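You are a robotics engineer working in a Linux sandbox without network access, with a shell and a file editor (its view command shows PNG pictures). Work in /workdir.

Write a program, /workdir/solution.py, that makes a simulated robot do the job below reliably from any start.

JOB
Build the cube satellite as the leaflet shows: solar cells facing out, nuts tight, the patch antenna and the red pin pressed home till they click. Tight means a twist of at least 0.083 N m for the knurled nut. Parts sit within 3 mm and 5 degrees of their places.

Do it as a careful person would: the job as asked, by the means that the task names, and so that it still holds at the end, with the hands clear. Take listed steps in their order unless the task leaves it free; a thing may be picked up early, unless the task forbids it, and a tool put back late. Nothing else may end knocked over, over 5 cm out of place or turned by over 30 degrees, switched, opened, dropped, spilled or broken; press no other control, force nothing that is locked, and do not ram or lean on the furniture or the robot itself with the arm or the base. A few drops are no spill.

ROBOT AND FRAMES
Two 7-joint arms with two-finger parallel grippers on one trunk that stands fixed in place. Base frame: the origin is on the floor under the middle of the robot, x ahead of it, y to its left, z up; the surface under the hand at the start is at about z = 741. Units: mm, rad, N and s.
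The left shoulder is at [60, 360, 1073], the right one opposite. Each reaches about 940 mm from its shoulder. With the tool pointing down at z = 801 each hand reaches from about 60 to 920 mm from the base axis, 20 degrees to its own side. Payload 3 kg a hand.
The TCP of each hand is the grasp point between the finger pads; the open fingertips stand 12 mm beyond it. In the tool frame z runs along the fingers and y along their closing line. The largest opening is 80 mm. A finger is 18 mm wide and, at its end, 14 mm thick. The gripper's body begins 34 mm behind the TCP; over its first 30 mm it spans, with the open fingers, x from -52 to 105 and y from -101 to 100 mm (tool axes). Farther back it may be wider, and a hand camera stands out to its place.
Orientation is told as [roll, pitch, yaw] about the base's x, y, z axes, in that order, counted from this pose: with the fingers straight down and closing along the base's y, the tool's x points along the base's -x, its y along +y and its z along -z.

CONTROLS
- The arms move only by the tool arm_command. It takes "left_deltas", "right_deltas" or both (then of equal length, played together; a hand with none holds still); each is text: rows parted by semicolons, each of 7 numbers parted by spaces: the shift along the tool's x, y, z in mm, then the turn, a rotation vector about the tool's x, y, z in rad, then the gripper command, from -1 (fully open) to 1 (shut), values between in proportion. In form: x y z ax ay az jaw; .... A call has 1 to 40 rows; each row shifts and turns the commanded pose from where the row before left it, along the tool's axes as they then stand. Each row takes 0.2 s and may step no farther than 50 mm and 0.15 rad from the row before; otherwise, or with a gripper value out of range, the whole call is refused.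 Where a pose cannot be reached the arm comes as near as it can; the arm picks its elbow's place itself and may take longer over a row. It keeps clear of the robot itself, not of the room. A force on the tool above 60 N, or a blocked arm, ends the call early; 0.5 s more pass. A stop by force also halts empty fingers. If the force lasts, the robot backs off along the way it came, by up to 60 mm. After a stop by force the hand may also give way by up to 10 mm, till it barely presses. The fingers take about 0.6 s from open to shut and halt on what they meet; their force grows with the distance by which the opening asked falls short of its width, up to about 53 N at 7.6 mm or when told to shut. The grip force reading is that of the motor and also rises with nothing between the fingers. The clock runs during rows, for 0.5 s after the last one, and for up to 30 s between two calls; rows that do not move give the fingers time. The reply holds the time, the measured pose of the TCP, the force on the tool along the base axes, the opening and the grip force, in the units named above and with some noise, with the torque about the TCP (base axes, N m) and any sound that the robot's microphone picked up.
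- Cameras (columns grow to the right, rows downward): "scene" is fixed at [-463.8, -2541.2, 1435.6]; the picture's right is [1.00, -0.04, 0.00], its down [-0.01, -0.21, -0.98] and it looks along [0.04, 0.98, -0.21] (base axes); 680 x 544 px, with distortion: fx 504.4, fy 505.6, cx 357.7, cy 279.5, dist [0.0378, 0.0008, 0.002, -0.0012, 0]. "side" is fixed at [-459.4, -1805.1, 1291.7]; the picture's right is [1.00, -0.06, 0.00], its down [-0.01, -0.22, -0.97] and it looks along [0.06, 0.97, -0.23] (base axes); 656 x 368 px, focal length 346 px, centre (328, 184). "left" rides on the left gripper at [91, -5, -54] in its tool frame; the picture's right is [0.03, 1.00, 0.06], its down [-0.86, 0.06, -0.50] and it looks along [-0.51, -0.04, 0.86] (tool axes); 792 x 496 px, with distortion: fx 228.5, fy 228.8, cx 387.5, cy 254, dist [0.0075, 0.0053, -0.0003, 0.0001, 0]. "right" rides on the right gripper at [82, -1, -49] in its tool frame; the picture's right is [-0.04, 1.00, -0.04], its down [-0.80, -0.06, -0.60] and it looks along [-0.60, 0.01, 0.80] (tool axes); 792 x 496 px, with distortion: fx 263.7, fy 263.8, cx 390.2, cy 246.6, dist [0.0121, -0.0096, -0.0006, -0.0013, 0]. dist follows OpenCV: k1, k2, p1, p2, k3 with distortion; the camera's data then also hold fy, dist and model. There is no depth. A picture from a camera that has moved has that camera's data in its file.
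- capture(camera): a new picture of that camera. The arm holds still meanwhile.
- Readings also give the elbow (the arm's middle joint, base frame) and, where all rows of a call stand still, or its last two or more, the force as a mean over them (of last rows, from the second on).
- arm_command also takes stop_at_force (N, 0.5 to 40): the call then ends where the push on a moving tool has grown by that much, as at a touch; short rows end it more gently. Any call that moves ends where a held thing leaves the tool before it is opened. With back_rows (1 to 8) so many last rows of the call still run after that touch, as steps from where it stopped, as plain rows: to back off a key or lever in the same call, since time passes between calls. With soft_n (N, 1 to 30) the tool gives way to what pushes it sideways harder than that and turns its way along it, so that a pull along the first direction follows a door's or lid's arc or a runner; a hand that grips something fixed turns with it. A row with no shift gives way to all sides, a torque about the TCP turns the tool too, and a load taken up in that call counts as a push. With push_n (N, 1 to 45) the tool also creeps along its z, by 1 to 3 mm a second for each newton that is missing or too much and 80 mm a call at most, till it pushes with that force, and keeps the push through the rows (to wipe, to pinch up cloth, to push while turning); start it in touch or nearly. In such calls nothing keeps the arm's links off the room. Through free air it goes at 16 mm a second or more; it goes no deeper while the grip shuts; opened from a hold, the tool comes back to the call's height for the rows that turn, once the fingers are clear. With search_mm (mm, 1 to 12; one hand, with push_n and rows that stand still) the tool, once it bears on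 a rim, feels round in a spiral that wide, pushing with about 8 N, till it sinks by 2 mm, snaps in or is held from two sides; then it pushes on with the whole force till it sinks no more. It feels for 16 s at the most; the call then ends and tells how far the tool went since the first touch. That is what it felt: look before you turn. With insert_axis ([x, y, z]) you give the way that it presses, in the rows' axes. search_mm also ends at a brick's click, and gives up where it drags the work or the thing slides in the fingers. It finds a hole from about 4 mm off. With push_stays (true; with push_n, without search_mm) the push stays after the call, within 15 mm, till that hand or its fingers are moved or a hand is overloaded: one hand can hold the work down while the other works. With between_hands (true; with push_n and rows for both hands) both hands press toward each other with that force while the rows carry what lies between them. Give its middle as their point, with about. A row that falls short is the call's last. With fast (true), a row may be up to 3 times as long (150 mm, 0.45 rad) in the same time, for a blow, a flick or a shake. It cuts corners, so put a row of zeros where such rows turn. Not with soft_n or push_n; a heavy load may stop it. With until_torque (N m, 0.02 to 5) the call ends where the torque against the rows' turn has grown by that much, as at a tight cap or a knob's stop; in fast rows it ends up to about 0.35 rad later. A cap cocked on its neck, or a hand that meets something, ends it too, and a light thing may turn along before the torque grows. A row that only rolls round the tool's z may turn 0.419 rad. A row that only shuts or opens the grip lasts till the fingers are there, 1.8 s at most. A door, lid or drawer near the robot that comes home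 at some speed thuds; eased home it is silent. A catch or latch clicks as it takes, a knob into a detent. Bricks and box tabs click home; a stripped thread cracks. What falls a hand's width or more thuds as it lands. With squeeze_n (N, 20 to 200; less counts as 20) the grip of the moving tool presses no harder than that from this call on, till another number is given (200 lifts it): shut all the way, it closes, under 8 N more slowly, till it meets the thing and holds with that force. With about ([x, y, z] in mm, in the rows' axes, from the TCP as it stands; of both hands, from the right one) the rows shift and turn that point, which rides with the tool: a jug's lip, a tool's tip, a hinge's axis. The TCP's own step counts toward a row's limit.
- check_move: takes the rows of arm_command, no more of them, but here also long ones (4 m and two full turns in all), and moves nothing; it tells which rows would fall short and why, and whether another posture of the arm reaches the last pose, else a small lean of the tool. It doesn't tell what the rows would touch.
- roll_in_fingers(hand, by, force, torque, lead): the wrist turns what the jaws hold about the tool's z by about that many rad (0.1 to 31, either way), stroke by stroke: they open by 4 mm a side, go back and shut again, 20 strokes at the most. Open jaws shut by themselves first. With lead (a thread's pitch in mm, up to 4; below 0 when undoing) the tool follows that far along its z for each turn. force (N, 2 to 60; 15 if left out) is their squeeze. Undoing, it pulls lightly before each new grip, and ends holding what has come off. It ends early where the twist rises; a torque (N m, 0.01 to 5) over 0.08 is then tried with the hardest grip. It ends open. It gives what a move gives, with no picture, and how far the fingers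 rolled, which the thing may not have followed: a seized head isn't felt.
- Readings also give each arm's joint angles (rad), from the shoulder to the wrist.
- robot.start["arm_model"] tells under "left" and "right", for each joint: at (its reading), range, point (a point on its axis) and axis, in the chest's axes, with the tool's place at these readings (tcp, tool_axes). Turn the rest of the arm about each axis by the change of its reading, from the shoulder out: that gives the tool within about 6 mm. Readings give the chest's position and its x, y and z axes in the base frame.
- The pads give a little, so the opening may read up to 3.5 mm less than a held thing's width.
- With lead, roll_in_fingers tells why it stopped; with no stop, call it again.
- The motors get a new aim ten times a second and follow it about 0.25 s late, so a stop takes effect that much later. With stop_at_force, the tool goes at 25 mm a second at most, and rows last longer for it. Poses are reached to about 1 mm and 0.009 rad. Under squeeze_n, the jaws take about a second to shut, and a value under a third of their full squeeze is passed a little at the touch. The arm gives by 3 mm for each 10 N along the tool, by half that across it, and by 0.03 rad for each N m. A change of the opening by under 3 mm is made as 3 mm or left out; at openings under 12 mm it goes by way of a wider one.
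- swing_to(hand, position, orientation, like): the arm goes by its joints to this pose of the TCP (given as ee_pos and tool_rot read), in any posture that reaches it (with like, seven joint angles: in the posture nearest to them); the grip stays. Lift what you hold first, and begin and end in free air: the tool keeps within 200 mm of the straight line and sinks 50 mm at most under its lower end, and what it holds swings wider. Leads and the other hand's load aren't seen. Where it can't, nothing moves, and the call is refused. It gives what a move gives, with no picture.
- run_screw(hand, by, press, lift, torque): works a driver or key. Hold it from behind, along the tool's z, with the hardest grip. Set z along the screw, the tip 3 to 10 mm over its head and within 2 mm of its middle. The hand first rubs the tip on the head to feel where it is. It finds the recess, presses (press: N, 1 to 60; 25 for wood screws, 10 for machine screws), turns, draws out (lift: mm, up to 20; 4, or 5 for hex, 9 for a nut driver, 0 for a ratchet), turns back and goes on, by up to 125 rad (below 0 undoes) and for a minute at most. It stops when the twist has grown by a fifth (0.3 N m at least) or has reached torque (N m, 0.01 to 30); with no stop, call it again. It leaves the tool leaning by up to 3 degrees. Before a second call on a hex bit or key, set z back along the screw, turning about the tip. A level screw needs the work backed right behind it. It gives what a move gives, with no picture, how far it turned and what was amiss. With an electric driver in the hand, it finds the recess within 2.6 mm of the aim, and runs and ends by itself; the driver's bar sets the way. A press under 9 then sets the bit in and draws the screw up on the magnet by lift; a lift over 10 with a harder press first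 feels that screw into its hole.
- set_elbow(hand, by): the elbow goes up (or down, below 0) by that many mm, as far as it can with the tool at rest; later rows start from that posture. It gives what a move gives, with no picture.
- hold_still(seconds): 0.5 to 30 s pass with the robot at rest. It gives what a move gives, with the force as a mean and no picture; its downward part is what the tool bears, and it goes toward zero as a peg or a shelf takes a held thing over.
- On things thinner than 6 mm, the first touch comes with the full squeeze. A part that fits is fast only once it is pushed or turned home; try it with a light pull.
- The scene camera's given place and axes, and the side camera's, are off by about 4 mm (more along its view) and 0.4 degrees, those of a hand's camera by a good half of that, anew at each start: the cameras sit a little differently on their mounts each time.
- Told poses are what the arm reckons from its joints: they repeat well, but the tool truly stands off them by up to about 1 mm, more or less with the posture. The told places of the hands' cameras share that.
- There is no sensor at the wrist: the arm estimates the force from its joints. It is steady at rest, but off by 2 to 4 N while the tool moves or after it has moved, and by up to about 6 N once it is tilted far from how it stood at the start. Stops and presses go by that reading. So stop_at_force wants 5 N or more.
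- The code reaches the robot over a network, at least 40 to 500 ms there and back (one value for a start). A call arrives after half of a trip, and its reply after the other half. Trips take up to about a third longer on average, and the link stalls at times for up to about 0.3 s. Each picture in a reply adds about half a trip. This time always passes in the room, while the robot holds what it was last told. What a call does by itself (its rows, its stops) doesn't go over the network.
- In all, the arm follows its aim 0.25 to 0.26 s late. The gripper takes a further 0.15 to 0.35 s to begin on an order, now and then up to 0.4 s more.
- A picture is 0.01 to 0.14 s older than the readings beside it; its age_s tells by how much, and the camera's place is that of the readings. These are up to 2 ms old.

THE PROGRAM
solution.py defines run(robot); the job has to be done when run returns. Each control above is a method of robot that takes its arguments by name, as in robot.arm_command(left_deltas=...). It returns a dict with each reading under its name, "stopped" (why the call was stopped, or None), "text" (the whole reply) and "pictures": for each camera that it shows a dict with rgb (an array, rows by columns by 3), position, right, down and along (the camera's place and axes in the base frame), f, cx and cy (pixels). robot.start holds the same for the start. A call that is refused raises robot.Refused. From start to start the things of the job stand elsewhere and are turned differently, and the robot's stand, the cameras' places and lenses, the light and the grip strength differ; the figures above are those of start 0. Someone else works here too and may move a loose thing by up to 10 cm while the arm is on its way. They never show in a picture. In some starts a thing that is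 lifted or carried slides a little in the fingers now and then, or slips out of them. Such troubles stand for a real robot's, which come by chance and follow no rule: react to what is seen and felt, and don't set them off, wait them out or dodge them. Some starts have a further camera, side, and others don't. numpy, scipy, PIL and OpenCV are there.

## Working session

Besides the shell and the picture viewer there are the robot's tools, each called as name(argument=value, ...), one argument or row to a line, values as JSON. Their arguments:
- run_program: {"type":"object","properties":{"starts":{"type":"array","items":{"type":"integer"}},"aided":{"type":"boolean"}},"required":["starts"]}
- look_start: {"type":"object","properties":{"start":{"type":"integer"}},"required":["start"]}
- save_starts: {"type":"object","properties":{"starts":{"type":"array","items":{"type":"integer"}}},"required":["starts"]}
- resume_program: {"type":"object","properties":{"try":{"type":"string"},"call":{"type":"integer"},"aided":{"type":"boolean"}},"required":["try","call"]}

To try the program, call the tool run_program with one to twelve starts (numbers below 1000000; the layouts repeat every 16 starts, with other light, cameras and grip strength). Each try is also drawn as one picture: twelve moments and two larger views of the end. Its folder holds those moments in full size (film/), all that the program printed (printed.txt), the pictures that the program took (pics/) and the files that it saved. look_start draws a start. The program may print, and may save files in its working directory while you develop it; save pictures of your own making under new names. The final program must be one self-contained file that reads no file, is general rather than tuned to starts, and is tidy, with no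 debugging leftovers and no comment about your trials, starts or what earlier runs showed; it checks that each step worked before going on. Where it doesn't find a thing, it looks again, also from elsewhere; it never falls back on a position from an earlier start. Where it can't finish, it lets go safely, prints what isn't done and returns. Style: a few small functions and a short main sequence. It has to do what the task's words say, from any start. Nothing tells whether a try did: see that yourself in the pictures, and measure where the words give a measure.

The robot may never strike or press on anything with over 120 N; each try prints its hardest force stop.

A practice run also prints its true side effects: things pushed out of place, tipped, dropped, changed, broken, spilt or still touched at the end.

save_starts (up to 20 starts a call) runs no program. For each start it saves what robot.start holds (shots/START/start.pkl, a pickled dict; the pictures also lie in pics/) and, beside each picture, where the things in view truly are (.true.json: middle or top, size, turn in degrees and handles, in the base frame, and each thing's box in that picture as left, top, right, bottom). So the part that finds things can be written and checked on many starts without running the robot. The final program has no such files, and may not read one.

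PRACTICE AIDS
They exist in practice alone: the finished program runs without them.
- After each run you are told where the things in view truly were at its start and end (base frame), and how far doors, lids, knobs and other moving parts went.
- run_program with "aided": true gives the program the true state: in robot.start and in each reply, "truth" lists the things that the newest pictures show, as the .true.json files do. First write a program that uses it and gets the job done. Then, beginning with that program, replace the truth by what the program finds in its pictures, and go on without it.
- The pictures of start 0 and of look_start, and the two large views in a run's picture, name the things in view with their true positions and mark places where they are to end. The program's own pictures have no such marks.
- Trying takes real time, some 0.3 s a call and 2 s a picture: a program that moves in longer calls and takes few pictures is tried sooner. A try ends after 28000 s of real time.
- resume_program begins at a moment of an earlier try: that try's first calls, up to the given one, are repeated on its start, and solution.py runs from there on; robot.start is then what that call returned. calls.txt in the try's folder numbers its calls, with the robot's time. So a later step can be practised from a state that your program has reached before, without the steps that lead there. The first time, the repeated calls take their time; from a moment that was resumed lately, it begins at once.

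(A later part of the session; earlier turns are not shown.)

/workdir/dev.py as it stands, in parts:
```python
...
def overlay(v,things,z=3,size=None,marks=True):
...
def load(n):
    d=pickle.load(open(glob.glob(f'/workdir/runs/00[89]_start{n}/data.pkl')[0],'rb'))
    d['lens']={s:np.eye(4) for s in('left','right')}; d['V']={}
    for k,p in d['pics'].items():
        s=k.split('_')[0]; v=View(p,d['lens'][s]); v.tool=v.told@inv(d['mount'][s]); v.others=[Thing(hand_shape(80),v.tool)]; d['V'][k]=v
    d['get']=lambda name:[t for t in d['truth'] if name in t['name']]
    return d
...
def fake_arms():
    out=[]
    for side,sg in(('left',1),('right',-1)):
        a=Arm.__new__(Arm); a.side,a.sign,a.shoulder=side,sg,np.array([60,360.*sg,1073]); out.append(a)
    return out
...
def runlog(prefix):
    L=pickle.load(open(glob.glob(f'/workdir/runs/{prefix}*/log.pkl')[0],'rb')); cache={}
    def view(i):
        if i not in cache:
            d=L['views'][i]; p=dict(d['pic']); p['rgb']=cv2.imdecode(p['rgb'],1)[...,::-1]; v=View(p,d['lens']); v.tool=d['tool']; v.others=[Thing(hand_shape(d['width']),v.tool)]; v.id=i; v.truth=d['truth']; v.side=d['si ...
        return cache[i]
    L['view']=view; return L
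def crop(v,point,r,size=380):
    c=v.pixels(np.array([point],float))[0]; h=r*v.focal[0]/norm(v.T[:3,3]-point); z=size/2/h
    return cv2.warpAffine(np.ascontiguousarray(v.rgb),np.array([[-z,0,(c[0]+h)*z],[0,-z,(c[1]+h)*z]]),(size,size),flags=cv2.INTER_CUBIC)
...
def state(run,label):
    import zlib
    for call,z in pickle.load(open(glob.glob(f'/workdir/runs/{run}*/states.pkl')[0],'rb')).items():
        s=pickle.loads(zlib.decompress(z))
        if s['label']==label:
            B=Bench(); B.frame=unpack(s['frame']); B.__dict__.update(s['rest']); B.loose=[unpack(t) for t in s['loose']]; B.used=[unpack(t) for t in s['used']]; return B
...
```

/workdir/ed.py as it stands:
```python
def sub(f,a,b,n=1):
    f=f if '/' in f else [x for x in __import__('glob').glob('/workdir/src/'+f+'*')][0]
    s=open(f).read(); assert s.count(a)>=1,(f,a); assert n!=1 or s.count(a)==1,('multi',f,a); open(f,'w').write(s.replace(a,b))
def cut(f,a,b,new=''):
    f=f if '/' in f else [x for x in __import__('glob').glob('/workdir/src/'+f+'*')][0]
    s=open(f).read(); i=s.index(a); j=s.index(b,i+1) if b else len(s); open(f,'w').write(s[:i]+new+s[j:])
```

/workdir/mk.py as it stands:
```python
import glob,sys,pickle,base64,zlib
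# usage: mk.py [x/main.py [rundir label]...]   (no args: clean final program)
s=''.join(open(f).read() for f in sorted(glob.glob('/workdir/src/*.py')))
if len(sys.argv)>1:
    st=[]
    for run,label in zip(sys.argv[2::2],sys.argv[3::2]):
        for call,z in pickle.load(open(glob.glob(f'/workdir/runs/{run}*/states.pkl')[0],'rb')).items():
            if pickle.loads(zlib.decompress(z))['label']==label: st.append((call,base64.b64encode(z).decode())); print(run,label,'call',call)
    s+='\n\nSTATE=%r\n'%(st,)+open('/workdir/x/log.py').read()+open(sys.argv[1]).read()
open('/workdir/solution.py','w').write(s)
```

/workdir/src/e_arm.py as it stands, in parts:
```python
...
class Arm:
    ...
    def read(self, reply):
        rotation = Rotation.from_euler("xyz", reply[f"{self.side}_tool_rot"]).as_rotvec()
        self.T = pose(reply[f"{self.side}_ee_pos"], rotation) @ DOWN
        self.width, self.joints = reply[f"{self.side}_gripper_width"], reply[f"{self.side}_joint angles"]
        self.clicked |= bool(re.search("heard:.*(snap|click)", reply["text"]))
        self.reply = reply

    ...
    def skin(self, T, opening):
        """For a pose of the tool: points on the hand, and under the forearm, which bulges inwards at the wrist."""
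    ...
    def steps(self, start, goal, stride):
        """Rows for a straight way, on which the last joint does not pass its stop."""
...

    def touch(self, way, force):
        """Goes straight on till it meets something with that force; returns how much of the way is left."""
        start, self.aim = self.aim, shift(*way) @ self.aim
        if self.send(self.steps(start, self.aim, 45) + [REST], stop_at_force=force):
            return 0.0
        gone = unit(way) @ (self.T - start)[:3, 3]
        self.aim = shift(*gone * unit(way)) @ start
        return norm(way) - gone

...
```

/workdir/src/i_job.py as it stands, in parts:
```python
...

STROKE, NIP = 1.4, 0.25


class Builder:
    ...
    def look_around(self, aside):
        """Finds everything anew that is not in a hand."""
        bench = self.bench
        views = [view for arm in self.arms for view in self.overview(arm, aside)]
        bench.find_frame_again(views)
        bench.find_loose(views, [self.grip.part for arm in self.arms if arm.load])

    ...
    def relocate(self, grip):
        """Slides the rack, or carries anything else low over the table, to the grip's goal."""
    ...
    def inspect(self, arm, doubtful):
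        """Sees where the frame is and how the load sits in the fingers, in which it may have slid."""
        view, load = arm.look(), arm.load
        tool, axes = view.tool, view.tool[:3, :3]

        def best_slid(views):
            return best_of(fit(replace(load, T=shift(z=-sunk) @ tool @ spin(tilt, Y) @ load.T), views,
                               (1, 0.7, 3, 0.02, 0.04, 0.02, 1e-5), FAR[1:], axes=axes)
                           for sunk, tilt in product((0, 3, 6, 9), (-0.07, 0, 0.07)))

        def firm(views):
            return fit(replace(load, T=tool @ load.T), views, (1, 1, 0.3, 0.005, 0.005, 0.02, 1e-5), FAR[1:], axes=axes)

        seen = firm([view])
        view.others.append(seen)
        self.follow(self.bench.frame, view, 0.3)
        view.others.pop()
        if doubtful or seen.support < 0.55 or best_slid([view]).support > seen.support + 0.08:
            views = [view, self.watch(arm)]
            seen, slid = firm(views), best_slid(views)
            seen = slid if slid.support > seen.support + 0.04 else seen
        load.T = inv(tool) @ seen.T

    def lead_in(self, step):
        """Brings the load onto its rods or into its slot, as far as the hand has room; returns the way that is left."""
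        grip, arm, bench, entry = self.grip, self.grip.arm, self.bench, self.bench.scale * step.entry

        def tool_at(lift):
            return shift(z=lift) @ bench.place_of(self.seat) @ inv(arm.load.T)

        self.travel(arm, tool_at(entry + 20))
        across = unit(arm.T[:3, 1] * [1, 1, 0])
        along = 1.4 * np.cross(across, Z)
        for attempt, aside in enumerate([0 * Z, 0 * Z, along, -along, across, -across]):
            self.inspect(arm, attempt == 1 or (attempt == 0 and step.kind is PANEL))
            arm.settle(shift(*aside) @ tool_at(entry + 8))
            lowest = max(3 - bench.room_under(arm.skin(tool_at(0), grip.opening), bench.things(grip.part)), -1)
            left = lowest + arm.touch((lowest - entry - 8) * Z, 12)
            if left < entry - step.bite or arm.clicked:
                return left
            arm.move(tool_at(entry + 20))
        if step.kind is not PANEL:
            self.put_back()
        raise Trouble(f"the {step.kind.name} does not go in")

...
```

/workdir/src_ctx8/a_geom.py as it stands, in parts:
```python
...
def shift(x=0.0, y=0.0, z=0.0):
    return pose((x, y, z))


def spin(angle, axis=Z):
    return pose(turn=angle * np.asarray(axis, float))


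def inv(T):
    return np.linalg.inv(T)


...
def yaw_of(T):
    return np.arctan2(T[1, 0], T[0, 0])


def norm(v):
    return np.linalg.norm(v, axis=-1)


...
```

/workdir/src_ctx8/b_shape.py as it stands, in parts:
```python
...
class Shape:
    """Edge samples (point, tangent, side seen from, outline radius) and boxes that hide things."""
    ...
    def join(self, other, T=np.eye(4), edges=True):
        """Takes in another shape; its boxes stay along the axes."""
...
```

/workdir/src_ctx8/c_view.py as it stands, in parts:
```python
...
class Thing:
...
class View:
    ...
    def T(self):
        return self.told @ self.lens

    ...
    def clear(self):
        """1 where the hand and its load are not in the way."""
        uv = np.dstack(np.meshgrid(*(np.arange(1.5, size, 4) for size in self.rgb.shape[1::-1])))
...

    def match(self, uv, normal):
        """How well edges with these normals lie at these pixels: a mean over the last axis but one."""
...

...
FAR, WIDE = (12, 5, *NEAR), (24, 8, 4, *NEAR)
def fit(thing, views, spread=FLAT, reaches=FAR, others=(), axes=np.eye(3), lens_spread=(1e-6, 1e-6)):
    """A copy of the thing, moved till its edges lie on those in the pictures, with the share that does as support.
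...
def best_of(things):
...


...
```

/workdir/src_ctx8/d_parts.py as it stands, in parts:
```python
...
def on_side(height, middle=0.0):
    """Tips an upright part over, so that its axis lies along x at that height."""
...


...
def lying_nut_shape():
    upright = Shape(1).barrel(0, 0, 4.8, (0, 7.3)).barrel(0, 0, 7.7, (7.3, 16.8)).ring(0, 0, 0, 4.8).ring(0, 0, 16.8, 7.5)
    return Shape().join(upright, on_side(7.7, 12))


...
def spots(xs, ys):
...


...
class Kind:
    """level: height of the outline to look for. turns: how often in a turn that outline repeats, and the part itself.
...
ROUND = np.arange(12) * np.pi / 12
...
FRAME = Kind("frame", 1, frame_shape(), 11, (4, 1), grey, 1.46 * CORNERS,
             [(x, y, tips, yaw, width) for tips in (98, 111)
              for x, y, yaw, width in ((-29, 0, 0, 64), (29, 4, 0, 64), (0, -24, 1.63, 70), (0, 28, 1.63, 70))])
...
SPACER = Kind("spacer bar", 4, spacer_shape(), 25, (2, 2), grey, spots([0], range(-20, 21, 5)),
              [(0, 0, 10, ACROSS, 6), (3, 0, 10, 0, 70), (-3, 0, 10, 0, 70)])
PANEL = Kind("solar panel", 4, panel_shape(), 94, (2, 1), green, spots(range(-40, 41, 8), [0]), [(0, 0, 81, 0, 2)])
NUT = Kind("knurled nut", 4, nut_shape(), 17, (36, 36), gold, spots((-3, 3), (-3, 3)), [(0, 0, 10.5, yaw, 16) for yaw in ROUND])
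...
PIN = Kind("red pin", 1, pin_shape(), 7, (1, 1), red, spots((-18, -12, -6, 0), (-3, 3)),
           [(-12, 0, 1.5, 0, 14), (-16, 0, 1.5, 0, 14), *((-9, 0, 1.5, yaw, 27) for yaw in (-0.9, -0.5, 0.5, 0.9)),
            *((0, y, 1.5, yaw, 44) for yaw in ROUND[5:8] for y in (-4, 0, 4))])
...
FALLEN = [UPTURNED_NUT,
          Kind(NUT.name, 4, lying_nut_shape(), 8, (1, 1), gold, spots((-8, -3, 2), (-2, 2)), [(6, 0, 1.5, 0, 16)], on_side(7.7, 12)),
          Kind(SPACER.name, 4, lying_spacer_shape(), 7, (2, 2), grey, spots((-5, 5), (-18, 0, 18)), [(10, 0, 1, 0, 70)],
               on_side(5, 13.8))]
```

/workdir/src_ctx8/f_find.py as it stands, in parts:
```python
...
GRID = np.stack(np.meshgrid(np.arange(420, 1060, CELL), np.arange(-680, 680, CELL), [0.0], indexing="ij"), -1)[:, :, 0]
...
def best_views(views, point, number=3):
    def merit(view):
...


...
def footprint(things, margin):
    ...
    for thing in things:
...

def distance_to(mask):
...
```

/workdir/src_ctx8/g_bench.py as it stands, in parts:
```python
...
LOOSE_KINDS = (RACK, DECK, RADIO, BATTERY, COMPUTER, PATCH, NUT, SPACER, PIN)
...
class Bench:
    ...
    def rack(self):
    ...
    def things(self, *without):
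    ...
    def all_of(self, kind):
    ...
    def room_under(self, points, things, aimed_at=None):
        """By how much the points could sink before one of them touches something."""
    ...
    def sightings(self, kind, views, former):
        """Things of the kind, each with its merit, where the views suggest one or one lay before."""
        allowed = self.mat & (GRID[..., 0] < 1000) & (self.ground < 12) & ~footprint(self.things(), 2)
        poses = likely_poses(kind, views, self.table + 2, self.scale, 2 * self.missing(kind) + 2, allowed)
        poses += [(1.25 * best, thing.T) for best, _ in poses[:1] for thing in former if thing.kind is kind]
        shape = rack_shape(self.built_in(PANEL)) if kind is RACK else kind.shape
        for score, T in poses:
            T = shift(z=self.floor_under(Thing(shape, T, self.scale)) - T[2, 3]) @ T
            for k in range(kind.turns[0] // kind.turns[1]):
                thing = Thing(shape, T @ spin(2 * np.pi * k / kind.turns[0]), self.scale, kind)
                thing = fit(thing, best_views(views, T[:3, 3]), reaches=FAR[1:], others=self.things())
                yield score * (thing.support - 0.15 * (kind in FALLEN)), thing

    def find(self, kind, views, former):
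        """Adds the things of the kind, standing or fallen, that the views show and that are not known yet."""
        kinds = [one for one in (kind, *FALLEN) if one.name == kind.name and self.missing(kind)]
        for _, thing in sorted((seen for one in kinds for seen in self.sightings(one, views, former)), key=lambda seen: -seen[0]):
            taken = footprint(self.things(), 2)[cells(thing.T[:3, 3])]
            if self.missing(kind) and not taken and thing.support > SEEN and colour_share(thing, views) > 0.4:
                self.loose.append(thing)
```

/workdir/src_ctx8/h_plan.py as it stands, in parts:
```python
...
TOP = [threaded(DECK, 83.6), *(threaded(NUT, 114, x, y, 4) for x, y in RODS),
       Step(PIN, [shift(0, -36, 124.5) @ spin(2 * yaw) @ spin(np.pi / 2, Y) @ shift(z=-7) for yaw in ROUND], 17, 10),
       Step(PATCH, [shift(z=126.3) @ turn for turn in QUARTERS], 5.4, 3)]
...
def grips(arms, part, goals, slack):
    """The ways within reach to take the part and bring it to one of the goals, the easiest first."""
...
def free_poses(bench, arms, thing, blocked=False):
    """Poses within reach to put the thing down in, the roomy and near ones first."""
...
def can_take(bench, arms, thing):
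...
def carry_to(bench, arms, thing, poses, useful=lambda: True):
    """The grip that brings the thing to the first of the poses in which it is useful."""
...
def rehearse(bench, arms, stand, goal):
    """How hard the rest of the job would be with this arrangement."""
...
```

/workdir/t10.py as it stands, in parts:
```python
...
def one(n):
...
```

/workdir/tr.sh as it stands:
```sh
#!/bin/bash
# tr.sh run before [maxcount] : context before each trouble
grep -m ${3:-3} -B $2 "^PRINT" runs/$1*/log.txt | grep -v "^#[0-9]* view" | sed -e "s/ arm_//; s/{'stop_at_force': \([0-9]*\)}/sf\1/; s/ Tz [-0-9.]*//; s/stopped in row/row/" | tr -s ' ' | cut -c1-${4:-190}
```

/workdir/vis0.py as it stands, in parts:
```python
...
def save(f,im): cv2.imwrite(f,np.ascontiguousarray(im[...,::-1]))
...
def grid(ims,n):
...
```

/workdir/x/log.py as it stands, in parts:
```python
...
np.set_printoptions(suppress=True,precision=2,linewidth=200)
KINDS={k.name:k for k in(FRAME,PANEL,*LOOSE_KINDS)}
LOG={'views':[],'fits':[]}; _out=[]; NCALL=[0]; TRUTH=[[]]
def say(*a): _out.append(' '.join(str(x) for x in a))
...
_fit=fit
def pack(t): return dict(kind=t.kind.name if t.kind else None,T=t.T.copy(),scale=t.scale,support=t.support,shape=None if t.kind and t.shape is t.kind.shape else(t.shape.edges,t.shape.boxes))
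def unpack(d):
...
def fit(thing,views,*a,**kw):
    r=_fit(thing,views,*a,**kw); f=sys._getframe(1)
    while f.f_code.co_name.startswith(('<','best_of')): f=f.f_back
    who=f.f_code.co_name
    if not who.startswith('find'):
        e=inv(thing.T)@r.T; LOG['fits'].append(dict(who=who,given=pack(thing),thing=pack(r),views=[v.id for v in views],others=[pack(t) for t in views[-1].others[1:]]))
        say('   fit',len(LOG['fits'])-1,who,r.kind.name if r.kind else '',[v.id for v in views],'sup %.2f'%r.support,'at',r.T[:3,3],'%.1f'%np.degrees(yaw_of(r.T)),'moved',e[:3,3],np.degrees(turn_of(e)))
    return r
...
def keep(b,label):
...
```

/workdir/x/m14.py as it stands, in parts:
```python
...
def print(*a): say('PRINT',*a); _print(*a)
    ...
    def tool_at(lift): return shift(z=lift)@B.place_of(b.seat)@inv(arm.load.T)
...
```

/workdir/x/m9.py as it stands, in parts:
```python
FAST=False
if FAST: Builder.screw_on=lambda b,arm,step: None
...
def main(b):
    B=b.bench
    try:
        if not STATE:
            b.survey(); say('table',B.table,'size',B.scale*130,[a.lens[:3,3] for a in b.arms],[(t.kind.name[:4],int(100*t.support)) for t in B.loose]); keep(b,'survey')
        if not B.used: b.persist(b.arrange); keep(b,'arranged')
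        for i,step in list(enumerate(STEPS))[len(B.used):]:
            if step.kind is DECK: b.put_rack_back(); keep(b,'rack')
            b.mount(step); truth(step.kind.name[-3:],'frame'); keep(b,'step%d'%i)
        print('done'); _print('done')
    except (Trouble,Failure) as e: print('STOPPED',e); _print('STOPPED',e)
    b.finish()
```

```bash
cd /workdir && export OMP_NUM_THREADS=1 && cat > w17.py <<'E'
import glob,re,sys,collections
# per lead-in attempt: kind, own firm/slid support, both-view firm/slid support, result
for d in sorted(sum((glob.glob(f'runs/{p}*/log.txt') for p in sys.argv[1:]),[])):
    out=[]; cur=collections.defaultdict(lambda:(0,'')); z0=0
    for l in open(d):
        m=re.match(r'\s+fit \d+ (firm|best_slid) (.*?) \[([\d, ]*)\] sup (\S+).*moved (.*)',l)
        if m:
            k=m[1][0]+str(m[3].count(',')); kind=m[2][:3]; cur[k]=max(cur[k],(int(float(m[4])*100),m[5]))
        p=re.match(r'#\d+ . arm_ (\{.*\})? ?\[([^\]]*)\]',l)
        if p:
            z=float(p[2].split()[2])
            if "force': 12" in l and cur:
                out.append('%s %d/%d%s %.0f%s'%(kind,cur['f0'][0],cur['b0'][0],' W%d/%d'%(cur['f1'][0],cur['b1'][0]) if cur['f1'][0] else '',z0-z,'!' if 'FORCE' in l else '')); cur.clear()
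            z0=z
    print(d.split('/')[1],len(out),'|'.join(o for o in out if 'W' in o or '!' in o))
E
python3 w17.py 030 034 035 | cut -c1-900
```

```text
030_start49 15 spa 32/0 W26/66 64|sol 71/0 W72/74 103!|sol 68/0 W75/74 110|sol 71/0 W76/77 110|sol 50/0 W56/78 110|ant 21/0 W21/49 12!|ant 41/0 W52/54 41
030_start50 19 spa 50/0 W51/50 61|sol 71/0 W74/75 108|sol 70/0 W77/79 109|sol 62/0 W72/74 108|sol 54/0 W66/68 108|knu 55/68 W56/67 18|red 60/61 10!|red 60/0 W42/50 19
030_start51 13 spa 65/77 W52/71 58|com 38/0 W43/72 24!|spa 68/76 W59/76 58|sol 66/0 W74/76 108|sol 73/0 W81/80 108|sol 74/0 W72/71 108|sol 74/0 W81/82 108
030_start52 18 spa 53/0 W47/53 60|sol 60/0 W71/71 105|sol 76/0 W78/80 106|sol 69/0 W69/72 106|sol 72/0 W82/82 106|knu 45/0 W48/67 16|knu 61/68 16!|knu 52/0 W51/63 17
034_start53 21 com 70/80 W70/74 55|sol 74/0 W76/74 110|sol 76/0 W80/80 110|sol 77/0 W67/70 108|sol 76/0 W84/84 110|knu 53/0 W42/80 18!|knu 70/78 16!|red 45/0 W56/60 10!|red 41/0 W57/56 10!|red 36/0 W56/60 10!|red 33/0 W56/57 19
034_start54 13 bat 49/0 W49/52 51|spa 53/0 W36/43 58|com 41/0 W48/54 40|spa 61/73 W40/50 60|sol 56/0 W56/66 106|sol 71/0 W68/67 106|sol 65/0 W69/70 105|sol 63/0 W66/66 105|ant 41/0 W41/42 50|knu 61/72 W51/64 17
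034_start55 52 rad 64/81 W69/73 51|sol 87/0 W82/85 106|sol 78/0 W74/76 106|sol 77/0 W62/75 106|sol 71/0 W65/65 106|knu 54/0 W57/68 19|knu 67/77 W67/69 16|knu 69/84 W56/66 16!|red 47/0 W44/53 10!|red 45/0 W44/57 8!|red 54/0 W40/48 8!|red 55/61 9!|red 52/0 W43/57 14!|red 35/0 W31/42 9!|red 42/0 W40/50 13!|red 51/0 W47/51 9!|red 50/0 W49/51 12!|red 46/0 W35/49 14!|red 43/0 W41/44 10!|red 42/0 W42/43 9!|red 48/0 W49/52 11!|red 45/0 W45/44 11!|red 51/0 W45/45 10!|red 50/0 W48/48 10!|red 36/0 W45/51 14!|red 39/0 W48/47 10!|red 42/0 W35/38 14!|red 35/0 W42/45 14!|red 34/0 W48/47 11!|red 45/0 W50/52 14!|red 53/0 W51/50 14!|red 42/0 W46/47 10!|red 41/0 W38/45 13!|red 37/0 W47/49 10!|red 40/0 W48/49 10!|red 37/0 W44/51 12!|red 39/0 W41/48 9!|red 43/0 W39/47 8!|red 36/0 W41/48 11!|red 47/0 W45/48 10!|red 36/0 W47/51 10!|red 37/0 W38/50 13!|red 46/0 W44/43 16!|red 41/0 W46/47 10!
034_start56 19 bat 60/83 W56/63 57|com 55/80 W54/56 56|rad 48/0 W66/68 53|sol 87/0 W81/82 110|sol 79/0 W82/83 111|sol 83/0 W81/81 111|sol 72/0 W77/80 110|ant 34/0 W34/65 52|knu 57/70 W67/77 17|knu 59/75 W66/76 18|red 40/0 W60/66 11!|red 49/0 W66/73 19|pat 61/76 W52/60 13
035_start45 16 spa 63/71 W55/65 24|spa 54/0 W49/55 61|spa 53/0 W46/53 61|spa 55/0 W48/56 61|rad 56/74 W56/62 53|sol 64/0 W74/75 109|sol 70/0 W70/78 109|sol 74/0 W79/80 110|sol 74/0 W74/76 108|knu 52/0 W39/67 18|knu 51/0 W38/66 18!|knu 44/0 W45/66 17!|knu 51/0 W53/69 18
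035_start54 16 bat 39/0 W46/51 49|spa 62/72 W42/46 60|spa 56/67 W38/43 59|com 50/0 W51/61 51|spa 55/0 W44/49 60|rad 37/0 W45/51 51|sol 66/0 W64/64 105|sol 67/0 W69/68 106|sol 62/0 W64/71 106|sol 60/0 W67/69 106|ant 44/0 W38/43 49|knu 57/70 W46/68 17
035_start55 16 bat 18/0 W23/64 57|com 20/0 W27/71 60|spa 36/0 W32/59 62|sol 74/0 W71/74 106|sol 73/0 W73/74 105|sol 70/0 W66/65 106|sol 86/0 W86/86 107|knu 68/75 17!|knu 53/0 W46/70 18|knu 62/76 W57/65 16!|knu 70/80 W63/72 17
```

```bash
cd /workdir && export OMP_NUM_THREADS=1 && python3 - <<'E'
from ed import *
sub('e_arm','def touch(self, way, force):','def touch(self, way, force, stride=45):')
sub('e_arm','self.steps(start, self.aim, 45)','self.steps(start, self.aim, stride)')
sub('i_job','''            seen = slid if slid.support > seen.support + 0.04 else seen
''','''            if slid.support > seen.support + (0.04 if load.shape.radius > 25 else 0.15):
                seen = slid
''')
sub('i_job','''            left = lowest + arm.touch((lowest - entry - 8) * Z, 12)
''','''            left = lowest + arm.touch((lowest - entry - 8) * Z, 12, 1 if step.kind is PIN else 45)
            if step.kind is PIN and left < entry - FUNNEL:
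                arm.touch(-25 * Z, 28, 2)
                left = (arm.T - tool_at(0))[2, 3]
''')
sub('i_job','STROKE, NIP = 1.4, 0.25\n','STROKE, NIP = 1.4, 0.25\nFUNNEL = 3.5  # depth of the mouth of the pin\'s socket; below it the pin wants a firm push\n')
sub('h_plan','for yaw in ROUND], 17, 10)','for yaw in ROUND], 17, 8.5)')
E
grep -B12 "no way to take the red pin" runs/035_start45/log.txt | grep -v "view" | cut -c1-150; grep -B6 -A8 "computer board is not where" runs/035_start54/log.txt | grep -v "view" | cut -c1-150;  ./tr.sh 034_start56 8 2 150
```

```text
   fit 483 follow red pin [77] sup 0.62 at [818.54  71.36 733.09] -135.5 moved [0.61 0.2  0.  ] [-0.    0.   -0.23]
#362 l arm_  [815.9  74.2 772.7] F [-1.3  0.3  1.2] Tz 0.07 w 51.0 0.0 q1.3,0.7 
#363 l arm_ {'stop_at_force': 10} [815.7  73.9 747.7] F [-1.7  0.9  2.2] Tz 0.15 w 51.0 0.0 q1.4,0.6 
#364 l arm_ {'squeeze_n': 200} [816.7  74.5 748. ] F [-1.2  2.   2.2] Tz 0.05 w 40.8 47.9 q1.4,0.6 
#365 l arm_  [816.8  70.1 766.8] F [-1.5  1.  -0.4] Tz 0.12 w 40.8 47.4 q1.3,0.5 
#366 l arm_ {'stop_at_force': 10} [816.7  69.7 747.9] F [-1.7 -1.7  2. ] Tz 0.2 w 40.8 48.2 q1.4,0.5 
#367 l arm_  [816.6  69.7 747.9] F [-2.  -0.9  1.3] Tz 0.17 w 51.0 0.0 q1.4,0.5 
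#368 l arm_  [817.1  69.5 797.8] F [-2.2  1.   0.2] Tz 0.08 w 51.0 0.0 q1.3,0.5 
#369 l arm_  [817.2  69.5 797.8] F [-2.2  1.1 -0.1] Tz 0.09 w 79.8 0.1 q1.3,0.5 
   fit 484 follow red pin [78] sup 0.30 at [819.86  69.95 733.08] -91.4 moved [ 0.05 -0.14  0.  ] [ 0.    0.   -1.12]
   fit 485 follow red pin [78] sup 0.60 at [824.56  69.47 733.07] -90.8 moved [ 0.51  4.56 -0.01] [-0.    0.   -0.48]
PRINT Trouble: there is no way to take the red pin
#120 r arm_  [ 676.   -19.8 1000.3] F [-1.4 -0.3 -0.3] Tz -0.18 w 80.1 0.1 q0.6,-0.4 
#121 r arm_  [ 419.4 -479.8 1080. ] F [-1.5  0.  -1.2] Tz -0.16 w 80.1 0.0 q-0.7,-0.7 
#122 l arm_  [888.5 187.  817.8] F [-0.1 -3.1 -0.8] Tz 0.13 w 63.7 0.1 q1.3,0.5 
   fit 179 follow computer board [34] sup 0.03 at [888.46 186.41 752.77] -54.2 moved [ 0.07 -0.22 -0.  ] [ 0.    0.   -0.28]
   fit 180 follow computer board [34] sup 0.06 at [885.01 190.96 752.77] -53.8 moved [-5.63 -0.33  0.  ] [ 0.   -0.    0.15]
PRINT Trouble: the computer board is not where it was expected
#124 l arm_  [720.7 371.  996.7] F [-1.3 -0.4  0.8] Tz -0.03 w 63.7 0.0 q0.7,0.5 
#126 l arm_  [ 716.7   88.3 1015.7] F [-1.1 -0.2  2.4] Tz -0.13 w 63.7 0.1 q1.0,0.6 
#128 l arm_  [ 418.9  479.7 1079.3] F [-1.5 -3.7 -0.3] Tz 0.07 w 63.7 0.0 q-0.6,0.3 
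#129 r arm_  [ 701.  -301.9  992.5] F [-0.6  0.7 -1.2] Tz -0.18 w 80.1 0.1 q0.7,-0.6 
#131 r arm_  [ 690.8  -23.  1010.5] F [-1.2  0.3 -0.2] Tz -0.2 w 80.1 0.1 q0.9,-0.4 
 fit 83 follow red pin [16] sup 0.79 at [650.2 36.17 740.32] -24.4 moved [-0.55 1.2 0.02] [-0. 0. 1.57]
 fit 84 follow red pin [16] sup 0.80 at [650.2 36.17 740.32] -24.3 moved [-0.55 1.21 0.02] [-0. 0. 1.62]
#35 l [651.9 39.7 778.4] F [ 0.7 -1.5 -0.5] w 50.9 0.0 q0.8,0.3 
#36 l sf10 [652.1 40. 753.5] F [0.9 0.1 1. ] w 50.9 0.1 q0.9,0.3 
#37 l {'squeeze_n': 200} [652.2 40. 753.8] F [0.2 0.6 0.6] w 0.0 35.7 q0.9,0.3 
#38 l [652.2 40. 753.8] F [0.3 0.7 0.5] w 50.9 0.1 q0.9,0.3 
#39 l [651.8 39.9 803.7] F [ 0.9 -1.4 -0.7] w 50.9 0.1 q0.8,0.3 
#40 l [651.9 39.9 803.6] F [ 0.6 -1.7 -0.8] w 79.8 0.0 q0.8,0.3 
PRINT Trouble: the red pin is not in the fingers
--
 fit 186 sightings red pin [20, 18, 17] sup 0.21 at [900.11 380.18 744.33] -95.6 moved [ 3.78 0.57 -0.04] [-0. -0. 1.37]
 fit 187 sightings red pin [20, 18, 17] sup 0.30 at [655.21 483.35 744.31] -13.9 moved [-0.61 -0.82 -0.06] [ 0. 0. -0.01]
 fit 188 sightings red pin [19, 18, 20] sup 0.10 at [650.47 30.04 740.34] -25.2 moved [ 2.77 -5.48 -0.03] [ 0. 0. -0.89]
#50 r [ 420.6 -480. 1079.5] F [-1.4 0.2 3.5] w 80.2 0.2 q-0.5,-0.3 
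#51 l [653.8 10.1 799.5] F [ 1. 0.1 -2.2] w 73.0 0.0 q0.8,0.1 
 fit 189 follow red pin [21] sup 0.01 at [654.54 10.39 740.49] -52.4 moved [0.2 0.44 0. ] [-0. 0. 0.3]
 fit 190 follow red pin [21] sup 0.01 at [654.75 10.13 740.49] -52.8 moved [0.53 0.45 0. ] [-0. 0. -0.13]
PRINT Trouble: the red pin is not where it was expected
```

```bash
cd /workdir && export OMP_NUM_THREADS=1 && cat x/m12.py; cat > w15.py <<'E'
from dev import *
B=state('033','dropped'); L=runlog('033'); V=[L['view'](i) for i in range(-4,0)]
for t in L['views'][-2]['truth']+L['views'][-1]['truth']:
    if 'nut' in t['name']: print(t['name'],t['centre'],t['yaw'],t['tilt'],t['foot_top_z'])
print(B.table,B.scale)
p=np.array([696,-573,B.table]); vs=best_views(V,p); ims=[crop(v,p+8*Z,22) for v in vs[-2:]]
K=FALLEN[1]
r=sorted((fit(Thing(K.shape,shift(*p)@spin(a)@shift(3),B.scale,K),vs,reaches=FAR[1:]) for a in np.radians(range(0,360,20))),key=lambda t:-t.support)
print([(round(t.support,2),round(np.degrees(yaw_of(t.T)))) for t in r[:6]])
ims+=[overlay(vs[-1],[t],size=380) for t in r[:2]]
save('v/t.png',grid(ims,4))
E
python3 w15.py
```

```text
_print=print
def print(*a): say('PRINT',*a)
def main(b):
    B=b.bench; spots_=[]
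    plan=[(SPACER,0),(SPACER,0.3),(NUT,0),(NUT,0.2),(NUT,0.5),(PATCH,0),(PANEL,0),(PANEL,0.05)]
    for kind,tilt in plan:
      try:
        if kind is PANEL: b.next_panel()
        part=B.all_of(kind)[0]
        g=next(roomy_grips(B,b.arms,part,[part.T])); a=g.arm
        free=distance_to(footprint(B.things(),0)|(B.ground>0)|~B.mat)
        free=np.minimum(free,np.min([norm(GRID[...,:2]-p[:2])/2 for p in spots_]+[free],0))*(norm(GRID[...,:2]-a.shoulder[:2])<740)
        p=GRID[np.unravel_index(free.argmax(),free.shape)]+B.table*Z; spots_.append(p); say('spot',kind.name,p,free.max())
        b.take(g); T=shift(*p-part.T[:3,3])@part.T@g.tool
        b.travel(a,shift(z=150)@T@spin(tilt,Y)); a.load=None; a.grip(g.width+25); a.send(5*[REST]); say(a.reply['text'][-80:])
        B.loose.remove(part)
        if kind is PANEL: B.used.append(part)
        a.opening=80; a.move(a.within_reach(a.facing(p,170,lean=0.3))); a.look(); truth(kind.name[-4:])
      except Exception as e: say(traceback.format_exc()[-300:])
    for a in b.arms: b.overview(a,40)
    keep(b,'dropped')
knurled nut [722.0, -246.0, 744.0] 103.0 0 [736.0, 752.0]
knurled nut [696.0, -573.0, 740.0] -45.0 90 [731.0, 749.0]
knurled nut [598.0, -25.0, 740.0] 2.0 0 [732.0, 748.0]
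knurled nut [722.0, -246.0, 744.0] 103.0 0 [736.0, 752.0]
knurled nut [696.0, -573.0, 740.0] -45.0 90 [731.0, 749.0]
knurled nut [598.0, -25.0, 740.0] 2.0 0 [732.0, 748.0]
731.8986989428658 0.9385341390558412
[(np.float64(0.72), -137), (np.float64(0.69), -130), (np.float64(0.61), 72), (np.float64(0.58), 62), (np.float64(0.57), 42), (np.float64(0.54), -165)]
```

View /workdir/v/t.png

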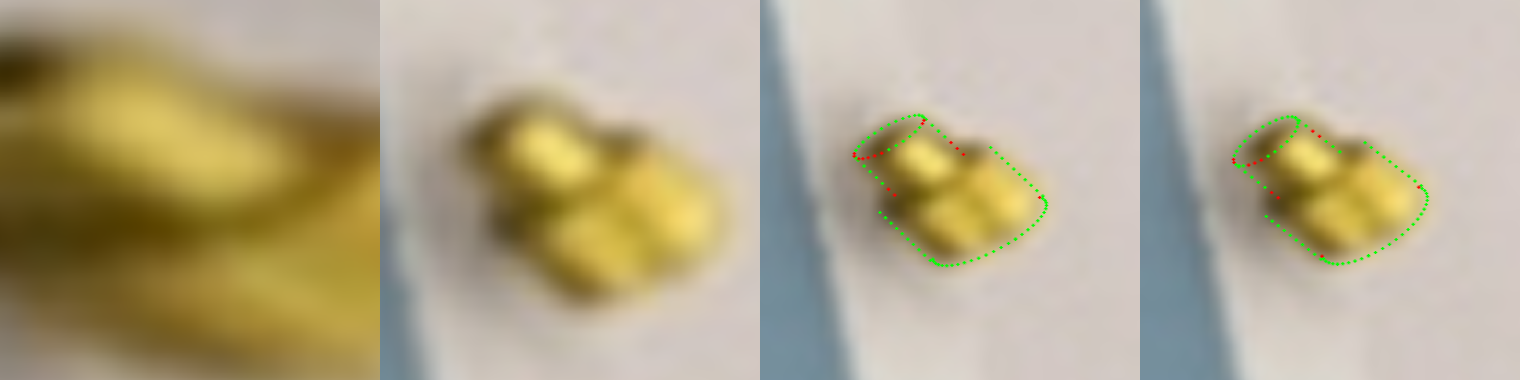

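```bash
cd /workdir && export OMP_NUM_THREADS=1 && python3 - <<'E'
from ed import *
sub('g_bench','''        allowed = self.mat & (GRID[..., 0] < 1000) & (self.ground < 12) & ~footprint(self.things(), 2)
''','''        near_mat = distance_to(self.mat) <= 60 * (kind.name in (NUT.name, PIN.name))
        allowed = near_mat & (GRID[..., 0] < 1000) & (self.ground < 12) & ~footprint(self.things(), 2)
''')
E
python3 t14.py; cat t10.py
```

```text
033
   knu - 273/79(722,-247) 271/84(597,-26) 86/55(694,-572)
   knu 0 109/47(596,-25) 70/45(724,-248) 49/45(696,-568) 47/48(697,-570)
   knu 1 70/45(597,-27) 57/39(596,-21) 53/43(720,-246) 37/32(697,-569) 31/31(727,-242)
   spa - 246/84(607,-191) 245/80(832,-267) 195/74(831,-268) 187/66(861,-296) 173/70(861,-296)
   spa 2 120/61(675,-450) 23/33(870,-308) 11/23(740,-384) 10/23(831,-269) 10/23(873,-289)
[('knu', False, 722, -247), ('knu', False, 597, -26), ('knu', False, 694, -572), ('spa', False, 607, -191), ('spa', False, 832, -267), ('spa', False, 861, -296), ('spa', 2, 675, -450)]
029_start43
   knu - 323/87(783,-303) 69/38(689,-55)
   knu 0 83/44(786,-303) 72/54(690,-55) -15/4(755,63)
   knu 1 37/37(688,-57) 37/34(786,-302) 19/24(778,-302) -8/8(745,67) -14/4(756,57)
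[('knu', False, 783, -303), ('knu', 0, 690, -55)]
029_start43
   knu - 73/39(689,-54) 13/10(754,63)
   knu 0 95/66(689,-55) -12/6(756,60)
   knu 1 54/45(689,-57) 38/37(690,-53) 0/15(757,64) -2/13(757,54)
[('knu', 0, 689, -55)]
030_start50
   knu - 338/87(712,-316) 326/87(736,-339) 308/83(734,-378) 278/85(749,-240)
   knu 0 121/53(737,-380) 117/53(715,-316) 114/53(739,-340) 92/52(752,-239)
   knu 1 69/49(738,-380) 50/66(775,452) 48/39(740,-344) 48/39(739,-338) 42/38(717,-318)
   spa - 228/74(815,-339) 221/71(810,-305) 201/67(809,-276) 198/69(800,-401) 145/59(799,-401)
   spa 2 25/35(834,465) 22/31(829,-293) 20/30(821,-321) 18/30(828,462) 17/29(842,-406)
[('knu', False, 712, -316), ('knu', False, 736, -339), ('knu', False, 734, -378), ('knu', False, 749, -240), ('spa', False, 815, -339), ('spa', False, 810, -305), ('spa', False, 809, -276), ('spa', False, 800, -401)]
from dev import *
# detection regression: args = old survey numbers or run prefixes
import time
K={'battery':BATTERY,'computer':COMPUTER,'radio':RADIO,'deck':DECK,'spacer':SPACER,'nut':NUT,'patch':PATCH,'safety':PIN,'rack':RACK}
C=pickle.load(open('cals2.pkl','rb'))
def data(n):
    b=Bench()
    if '_' not in n:
        n=int(n); d=load(n); b.frame=cached_bench(n).frame; truth=d['truth']
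        for s in('left','right'): d['lens'][s][:]=C[n,s][0]
        V=[v for k,v in d['V'].items() if k.split('_')[1] in('start','side','mid')]
    else:
        L=runlog(n); V=[L['view'](i) for i in range(6)]; b.frame=state(n,'survey').frame; truth=[t for v in L['views'][:16] for t in v['truth'] or []]
    b.table=b.frame.T[2,3]; return b,V,truth
def one(n):
    cv2.setNumThreads(1); b,V,truth=data(n); t0=time.time(); b.find_loose(V); row=[]
    for name,k in K.items():
        tr=[tpose(t) for t in truth if name in t['name']]
        if name=='rack' and truth: tr=[tpose(min((t for t in truth if 'solar' in t['name']),key=lambda t:t['centre'][0]))@shift(0,31*b.scale,-5)]
        o=[]
        for th in b.all_of(k):
            e=[inv(T)@th.T for T in tr if norm(T[:2,3]-th.T[:2,3])<12]
            bad=e and(norm(e[0][:3,3])>3 or abs(wrap(yaw_of(e[0]),2*np.pi/k.turns[1]))>.1)
            o.append('%d%s'%(100*th.support,'?' if not e and truth else '!%s%.0f'%(e[0][:3,3].round(0),np.degrees(yaw_of(e[0]))) if bad else ''))
        row.append(name[:3]+':'+','.join(o)+(' MISSING' if len(o)<k.count else ''))
    print(n,' '.join(row),'%.0fs'%(time.time()-t0),flush=True)
ALL=[*map(str,STARTS),'026_start32','027_start33','027_start34','027_start35','027_start36']
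if __name__=='__main__':
    from multiprocessing import Pool
    Pool(2).map(one,sys.argv[1:] or ALL,1)
```

```bash
cd /workdir && export OMP_NUM_THREADS=1 && python3 - <<'E'
from ed import *
sub('d_parts','return Shape().join(upright, on_side(7.7, 12))','return Shape().join(upright, on_side(7.7, 9))')
sub('d_parts','''          Kind(NUT.name, 4, lying_nut_shape(), 8, (1, 1), gold, spots((-8, -3, 2), (-2, 2)), [(6, 0, 1.5, 0, 16)], on_side(7.7, 12)),''',
'''          Kind(NUT.name, 4, lying_nut_shape(), 8, (10, 1), gold, spots((-3, 3), (-2, 2)), [(9, 0, 1.5, 0, 16)], on_side(7.7, 9)),''')
sub('g_bench','yield score * (thing.support - 0.15 * (kind in FALLEN)), thing','yield score * thing.support, thing')
cut('g_bench','        for _, thing in sorted((seen for one','            taken =','''        seen = sorted((seen for one in kinds for seen in self.sightings(one, views, former)), key=lambda seen: -seen[0])
        for _, first in seen:
            rivals = [thing for _, thing in seen if thing.kind is not first.kind and norm((thing.T - first.T)[:2, 3]) < 8]
            thing = max([first, *rivals], key=lambda one: one.support - 0.08 * (one.kind in FALLEN))
''')
E
time python3 t14.py | cut -c1-200; python3 t10.py 2>&1 | cut -c1-170
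```

```text
033
   knu - 273/79(722,-247) 271/84(597,-26) 86/55(694,-572)
   knu 0 161/47(596,-25) 106/45(724,-248) 73/45(696,-568) 68/48(697,-570)
   knu 1 99/47(597,-24) 88/42(597,-25) 87/63(695,-570) 87/41(597,-26) 84/58(723,-248)
   spa - 246/84(607,-191) 245/80(832,-267) 195/74(831,-268) 187/66(861,-296) 173/70(861,-296)
   spa 2 159/61(675,-450) 42/33(870,-308) 31/23(740,-384) 28/23(831,-269) 28/23(873,-289)
[('knu', False, 722, -247), ('knu', False, 597, -26), ('knu', False, 694, -572), ('spa', False, 607, -191), ('spa', False, 832, -267), ('spa', False, 861, -296), ('spa', 2, 675, -450)]
029_start43
   knu - 323/87(783,-303) 69/38(689,-55)
   knu 0 126/44(786,-303) 99/54(690,-55) 6/4(755,63)
   knu 1 88/54(784,-303) 84/51(785,-304) 70/43(786,-303) 68/42(785,-305) 63/43(689,-55)
[('knu', False, 783, -303), ('knu', 0, 690, -55)]
029_start43
   knu - 73/39(689,-54) 13/10(754,63)
   knu 0 122/66(689,-55) 9/6(756,60)
   knu 1 67/43(689,-56) 62/40(689,-56) 62/40(689,-55) 57/37(690,-56) 55/36(688,-54)
[('knu', 0, 689, -55)]
030_start50
   knu - 338/87(712,-316) 326/87(736,-339) 308/83(734,-378) 278/85(749,-240)
   knu 0 168/53(737,-380) 163/53(715,-316) 160/53(739,-340) 129/52(752,-239)
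   knu 1 81/48(715,-316) 79/44(737,-378) 78/43(737,-380) 76/42(737,-381) 74/43(739,-339)
   spa - 228/74(815,-339) 221/71(810,-305) 201/67(809,-276) 198/69(800,-401) 145/60(799,-401)
   spa 2 44/35(834,465) 42/31(829,-293) 40/30(821,-321) 37/30(828,462) 36/29(821,-296)
[('knu', False, 712, -316), ('knu', False, 736, -339), ('knu', False, 734, -378), ('knu', False, 749, -240), ('spa', False, 815, -339), ('spa', False, 810, -305), ('spa', False, 809, -276), ('spa', Fa
17 bat:73 com:73 rad:74 dec:70 spa:89,86,86,88 nut:91,92?,92,89 pat:75? saf:61? rac:79 26s
18 bat:72 com:71 rad:73 dec:70 spa:84,83,81,79 nut:89,91,89,88 pat:84? saf:61? rac:61 26s
19 bat:65 com:69 rad:68 dec:77 spa:82,78,80,71 nut:78,81,80,75 pat:72 saf:69 rac:63 26s
20 bat:69 com:69 rad:73 dec:65 spa:63,62,56,43 nut:87,89,88,88? pat:73? saf:58? rac:56 27s
22 bat:77 com:74 rad:80 dec:77 spa:80,77,77,68 nut:86,84?,85,85 pat:70? saf:63? rac:78 24s
21 bat:61 com:67 rad:71 dec:63 spa:88,88,88,86 nut:92?,92,93,93 pat:76? saf:84? rac:80 25s
23 bat:71 com:71 rad:76 dec:68 spa:89,89,88,89 nut:94?,94,94,95 pat:80? saf:74? rac:78 23s
24 bat:67 com:63 rad:66 dec:67 spa:88,85,86,85 nut:93?,92,91,92 pat:79? saf:71? rac:75 25s
27 bat:76 com:76 rad:74 dec:79 spa:73,76,72,73 nut:84,77?,76,75 pat:58? saf:84? rac:69 22s
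25 bat:50 com:70 rad:66 dec:63 spa:73,73,71,68 nut:83,78,72,72 pat:73 saf:64 rac:64 25s
28 bat:61 com:61 rad:68 dec:61 spa:79,72,75,68 nut:88,88,91,87? pat:74? saf:57? rac:64 24s
29 bat:71 com:80 rad:80 dec:75 spa:85,84,81,80 nut:92,92,89,86? pat:72? saf:75? rac:83 26s
30 bat:57 com:77 rad:76 dec:75 spa:67,65![-1.  2.  2.]1,54,53 nut:68?,67,66,65 pat:69? saf:76? rac:72 27s
31 bat:72 com:77 rad:78 dec:80 spa:87,84,78,73 nut:88,84,89,84? pat:72? saf:71? rac:73 26s
026_start32 bat:68 com:67 rad:68 dec:64 spa:92,91,89,90 nut:94?,94,94,93 pat:82? saf:79? rac:77 24s
027_start33 bat:71 com:60 rad:77 dec:76 spa:89,87,88,88 nut:90?,90,90,91 pat:69? saf:74? rac:75 25s
027_start34 bat:76 com:73 rad:74 dec:72 spa:87,88,89,88 nut:94,94?,94,92 pat:83 saf:69 rac:78 26s
027_start35 bat:75 com:78 rad:78 dec:82 spa:93,91,91,89 nut:90?,87,87,86 pat:86? saf:59? rac:68 23s
027_start36 bat:73 com:73 rad:77 dec:69 spa:94,95,95,88 nut:94,94?,93,93 pat:69? saf:67? rac:64 25s
real	1m8.432s
user	1m7.047s
sys	0m1.633s
```

```bash
cd /workdir && export OMP_NUM_THREADS=1 && python3 - <<'E'
from ed import *
sub('g_bench','thing = max([first, *rivals], key=lambda one: one.support - 0.08 * (one.kind in FALLEN))','thing = best_of([first, *rivals])')
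E
sed -i "s/if not who.startswith('find'):/if not who.startswith(('find','sightings')):/" x/log.py
python3 - <<'E'
import re
for f in ('x/log.py','dev.py'):
    s=open(f).read()
    s=s.replace("dict(kind=t.kind.name if t.kind else None,","dict(kind=FALLEN.index(t.kind) if t.kind in FALLEN else t.kind.name if t.kind else None,")
    s=s.replace("KINDS={k.name:k for k in(FRAME,PANEL,*LOOSE_KINDS)}","KINDS={k.name:k for k in(FRAME,PANEL,*LOOSE_KINDS)}|dict(enumerate(FALLEN))")
    open(f,'w').write(s)
s=open('x/m9.py').read().replace('FAST=False','FAST=True')
s=s.replace("keep(b,'arranged')","keep(b,'arranged'); upset(b)")
s=s.replace("def main(b):",'''def upset(b):
    B=b.bench
    def lay(part,kind):
        try: b.relocate(carry_to(B,b.arms,part,shift(z=2)@free_poses(B,b.arms,part)@kind.fall@inv(part.kind.fall)))
        except Trouble as t: say('upset',t)
    def look(): b.look_around(10); say('kinds',[(t.kind.name[:3],t.kind in FALLEN and 'F%d'%FALLEN.index(t.kind),int(100*t.support)) for t in B.loose])
    lay(B.all_of(SPACER)[0],FALLEN[2]); lay(B.all_of(NUT)[0],FALLEN[1]); lay(B.all_of(NUT)[1],FALLEN[1]); look()
    for t in [t for t in B.loose if t.kind is FALLEN[1]][:1]: lay(t,FALLEN[0]); look()
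    keep(b,'upset')
def main(b):''')
open('x/m15.py','w').write(s)
E
python3 mk.py x/m15.py; cat > w15.py <<'E'
from dev import *
B=state('035_start55','arranged'); A=fake_arms()
for part,kind in ((B.all_of(SPACER)[0],FALLEN[2]),(B.all_of(NUT)[0],FALLEN[1]),(B.all_of(NUT)[1],FALLEN[1]),(B.all_of(NUT)[1],FALLEN[0])):
    g=carry_to(B,A,part,shift(z=2)@free_poses(B,A,part)@kind.fall@inv(part.kind.fall)); part.T=shift(z=-2)@g.goal@part.kind.fall@inv(kind.fall); part.kind=kind; part.shape=kind.shape; print(part.T[:3,3],g.cost)
print(rehearse(B,A,B.frame.T,B.rack.T))
E
python3 w15.py
```

```text
Traceback (most recent call last):
  File "/workdir/w15.py", line 4, in <module>
    g=carry_to(B,A,part,shift(z=2)@free_poses(B,A,part)@kind.fall@inv(part.kind.fall)); part.T=shift(z=-2)@g.goal@part.kind.fall@inv(kind.fall); part.kind=kind; part.shape=kind.shape; print(part.T[:3,3],g.cost)
  File "/workdir/src/h_plan.py", line 167, in carry_to
    raise Trouble(f"there is no way to bring the {thing.kind.name} to a better place")
dev.Trouble: there is no way to bring the spacer bar to a better place
```

```bash
cd /workdir && export OMP_NUM_THREADS=1 && sed -i 's/z=2)/z=14)/; s/z=-2)/z=-14)/' w15.py x/m15.py && python3 w15.py
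```

```text
Traceback (most recent call last):
  File "/workdir/w15.py", line 4, in <module>
    g=carry_to(B,A,part,shift(z=14)@free_poses(B,A,part)@kind.fall@inv(part.kind.fall)); part.T=shift(z=-14)@g.goal@part.kind.fall@inv(kind.fall); part.kind=kind; part.shape=kind.shape; print(part.T[:3,3],g.cost)
  File "/workdir/src/h_plan.py", line 167, in carry_to
    raise Trouble(f"there is no way to bring the {thing.kind.name} to a better place")
dev.Trouble: there is no way to bring the spacer bar to a better place
```

```bash
cd /workdir && export OMP_NUM_THREADS=1 && cat > w15.py <<'E'
from dev import *
for run in ('035_start55','035_start54','034_start53','034_start56'):
  B=state(run,'arranged'); A=fake_arms(); o=[]
  for k,kind in ((SPACER,FALLEN[2]),(NUT,FALLEN[1])):
    for part in B.all_of(k):
        try: g=carry_to(B,A,part,shift(z=8)@free_poses(B,A,part)[:100]@kind.fall@inv(part.kind.fall)); o.append('ok')
        except Trouble: o.append('no')
  print(run,o)
E
python3 w15.py
```

```text
035_start55 ['no', 'no', 'no', 'no', 'no', 'no', 'no', 'no']
035_start54 ['no', 'no', 'no', 'no', 'no', 'no', 'no', 'no']
034_start53 ['no', 'no', 'no', 'no', 'no', 'no', 'no', 'no']
034_start56 ['no', 'no', 'no', 'no', 'no', 'no', 'no', 'no']
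```

```bash
cd /workdir && export OMP_NUM_THREADS=1 && cat > w15.py <<'E'
from dev import *
B=state('034_start53','arranged'); A=fake_arms()
for k,kind in ((SPACER,FALLEN[2]),(NUT,FALLEN[1])):
  for part in B.all_of(k)[:2]:
    P=shift(z=8)@free_poses(B,A,part)@kind.fall; print(len(P),can_take(B,A,part))
    for T in P[:6]:
        print([(round(B.room_under(g.skin(part.T),B.things(),part),1),round(B.room_under(g.skin(part.T),B.things(part),part),1),round(B.room_under(g.skin(T),B.things(part)),1)) for g in grips(A,part,[T],0)])
E
python3 w15.py | sed 's/np.float64//g'
```

```text
332 True
[((-30.6), (-30.6), (1.1)), ((-30.6), (-30.6), (-4.8)), ((-7.4), (-7.4), (-66.8)), ((-7.4), (-7.4), (-72.7))]
[((-30.6), (-30.6), (1.1)), ((-30.6), (-30.6), (-4.8)), ((-7.4), (-7.4), (-39.2)), ((-7.4), (-7.4), (-45.1))]
[((-30.6), (-30.6), (1.1)), ((-30.6), (-30.6), (-4.8)), ((-7.4), (-7.4), (-69.6)), ((-7.4), (-7.4), (-75.5))]
[((-30.6), (-30.6), (1.1)), ((-30.6), (-30.6), (-4.8)), ((-7.4), (-7.4), (-39.2)), ((-7.4), (-7.4), (-45.1))]
[((-30.6), (-30.6), (-0.7)), ((-30.6), (-30.6), (-6.6)), ((-7.4), (-7.4), (-59.6)), ((-7.4), (-7.4), (-65.5))]
[((-30.6), (-30.6), (1.1)), ((-30.6), (-30.6), (-4.8)), ((-7.4), (-7.4), (-39.2)), ((-7.4), (-7.4), (-45.1))]
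332 True
[((-48.5), (-48.5), (-4.8)), ((-42.8), (-42.8), (1.1)), ((-4.2), (-4.2), (-66.8)), ((-0.4), (-0.4), (-72.7))]
[((-42.8), (-42.8), (1.1)), ((-4.2), (-4.2), (-39.2)), ((-48.5), (-48.5), (-4.8)), ((-0.4), (-0.4), (-45.1))]
[((-48.5), (-48.5), (-4.8)), ((-42.8), (-42.8), (1.1)), ((-4.2), (-4.2), (-59.6)), ((-0.4), (-0.4), (-65.5))]
[((-48.5), (-48.5), (-4.8)), ((-0.4), (-0.4), (-45.1)), ((-42.8), (-42.8), (1.1)), ((-4.2), (-4.2), (-39.2))]
[((-48.5), (-48.5), (-4.8)), ((-42.8), (-42.8), (1.1)), ((-4.2), (-4.2), (-43.2)), ((-0.4), (-0.4), (-49.1))]
[((-48.5), (-48.5), (-4.8)), ((-0.4), (-0.4), (-45.1)), ((-42.8), (-42.8), (1.1)), ((-4.2), (-4.2), (-39.2))]
500 True
[]
[((-26.1), (-26.1), (0.9)), ((3.2), (3.2), (-43.5))]
[((-26.1), (-26.1), (0.9)), ((3.2), (3.2), (-39.5))]
[((3.2), (3.2), (-39.5))]
[((-26.1), (-26.1), (0.9))]
[]
500 True
[]
[((-26.1), (-26.1), (0.9)), ((10.2), (10.2), (-57.1))]
[((-26.1), (-26.1), (0.9)), ((10.2), (10.2), (-39.5))]
[((10.2), (10.2), (-39.5))]
[]
[((-26.1), (-26.1), (0.9))]
```

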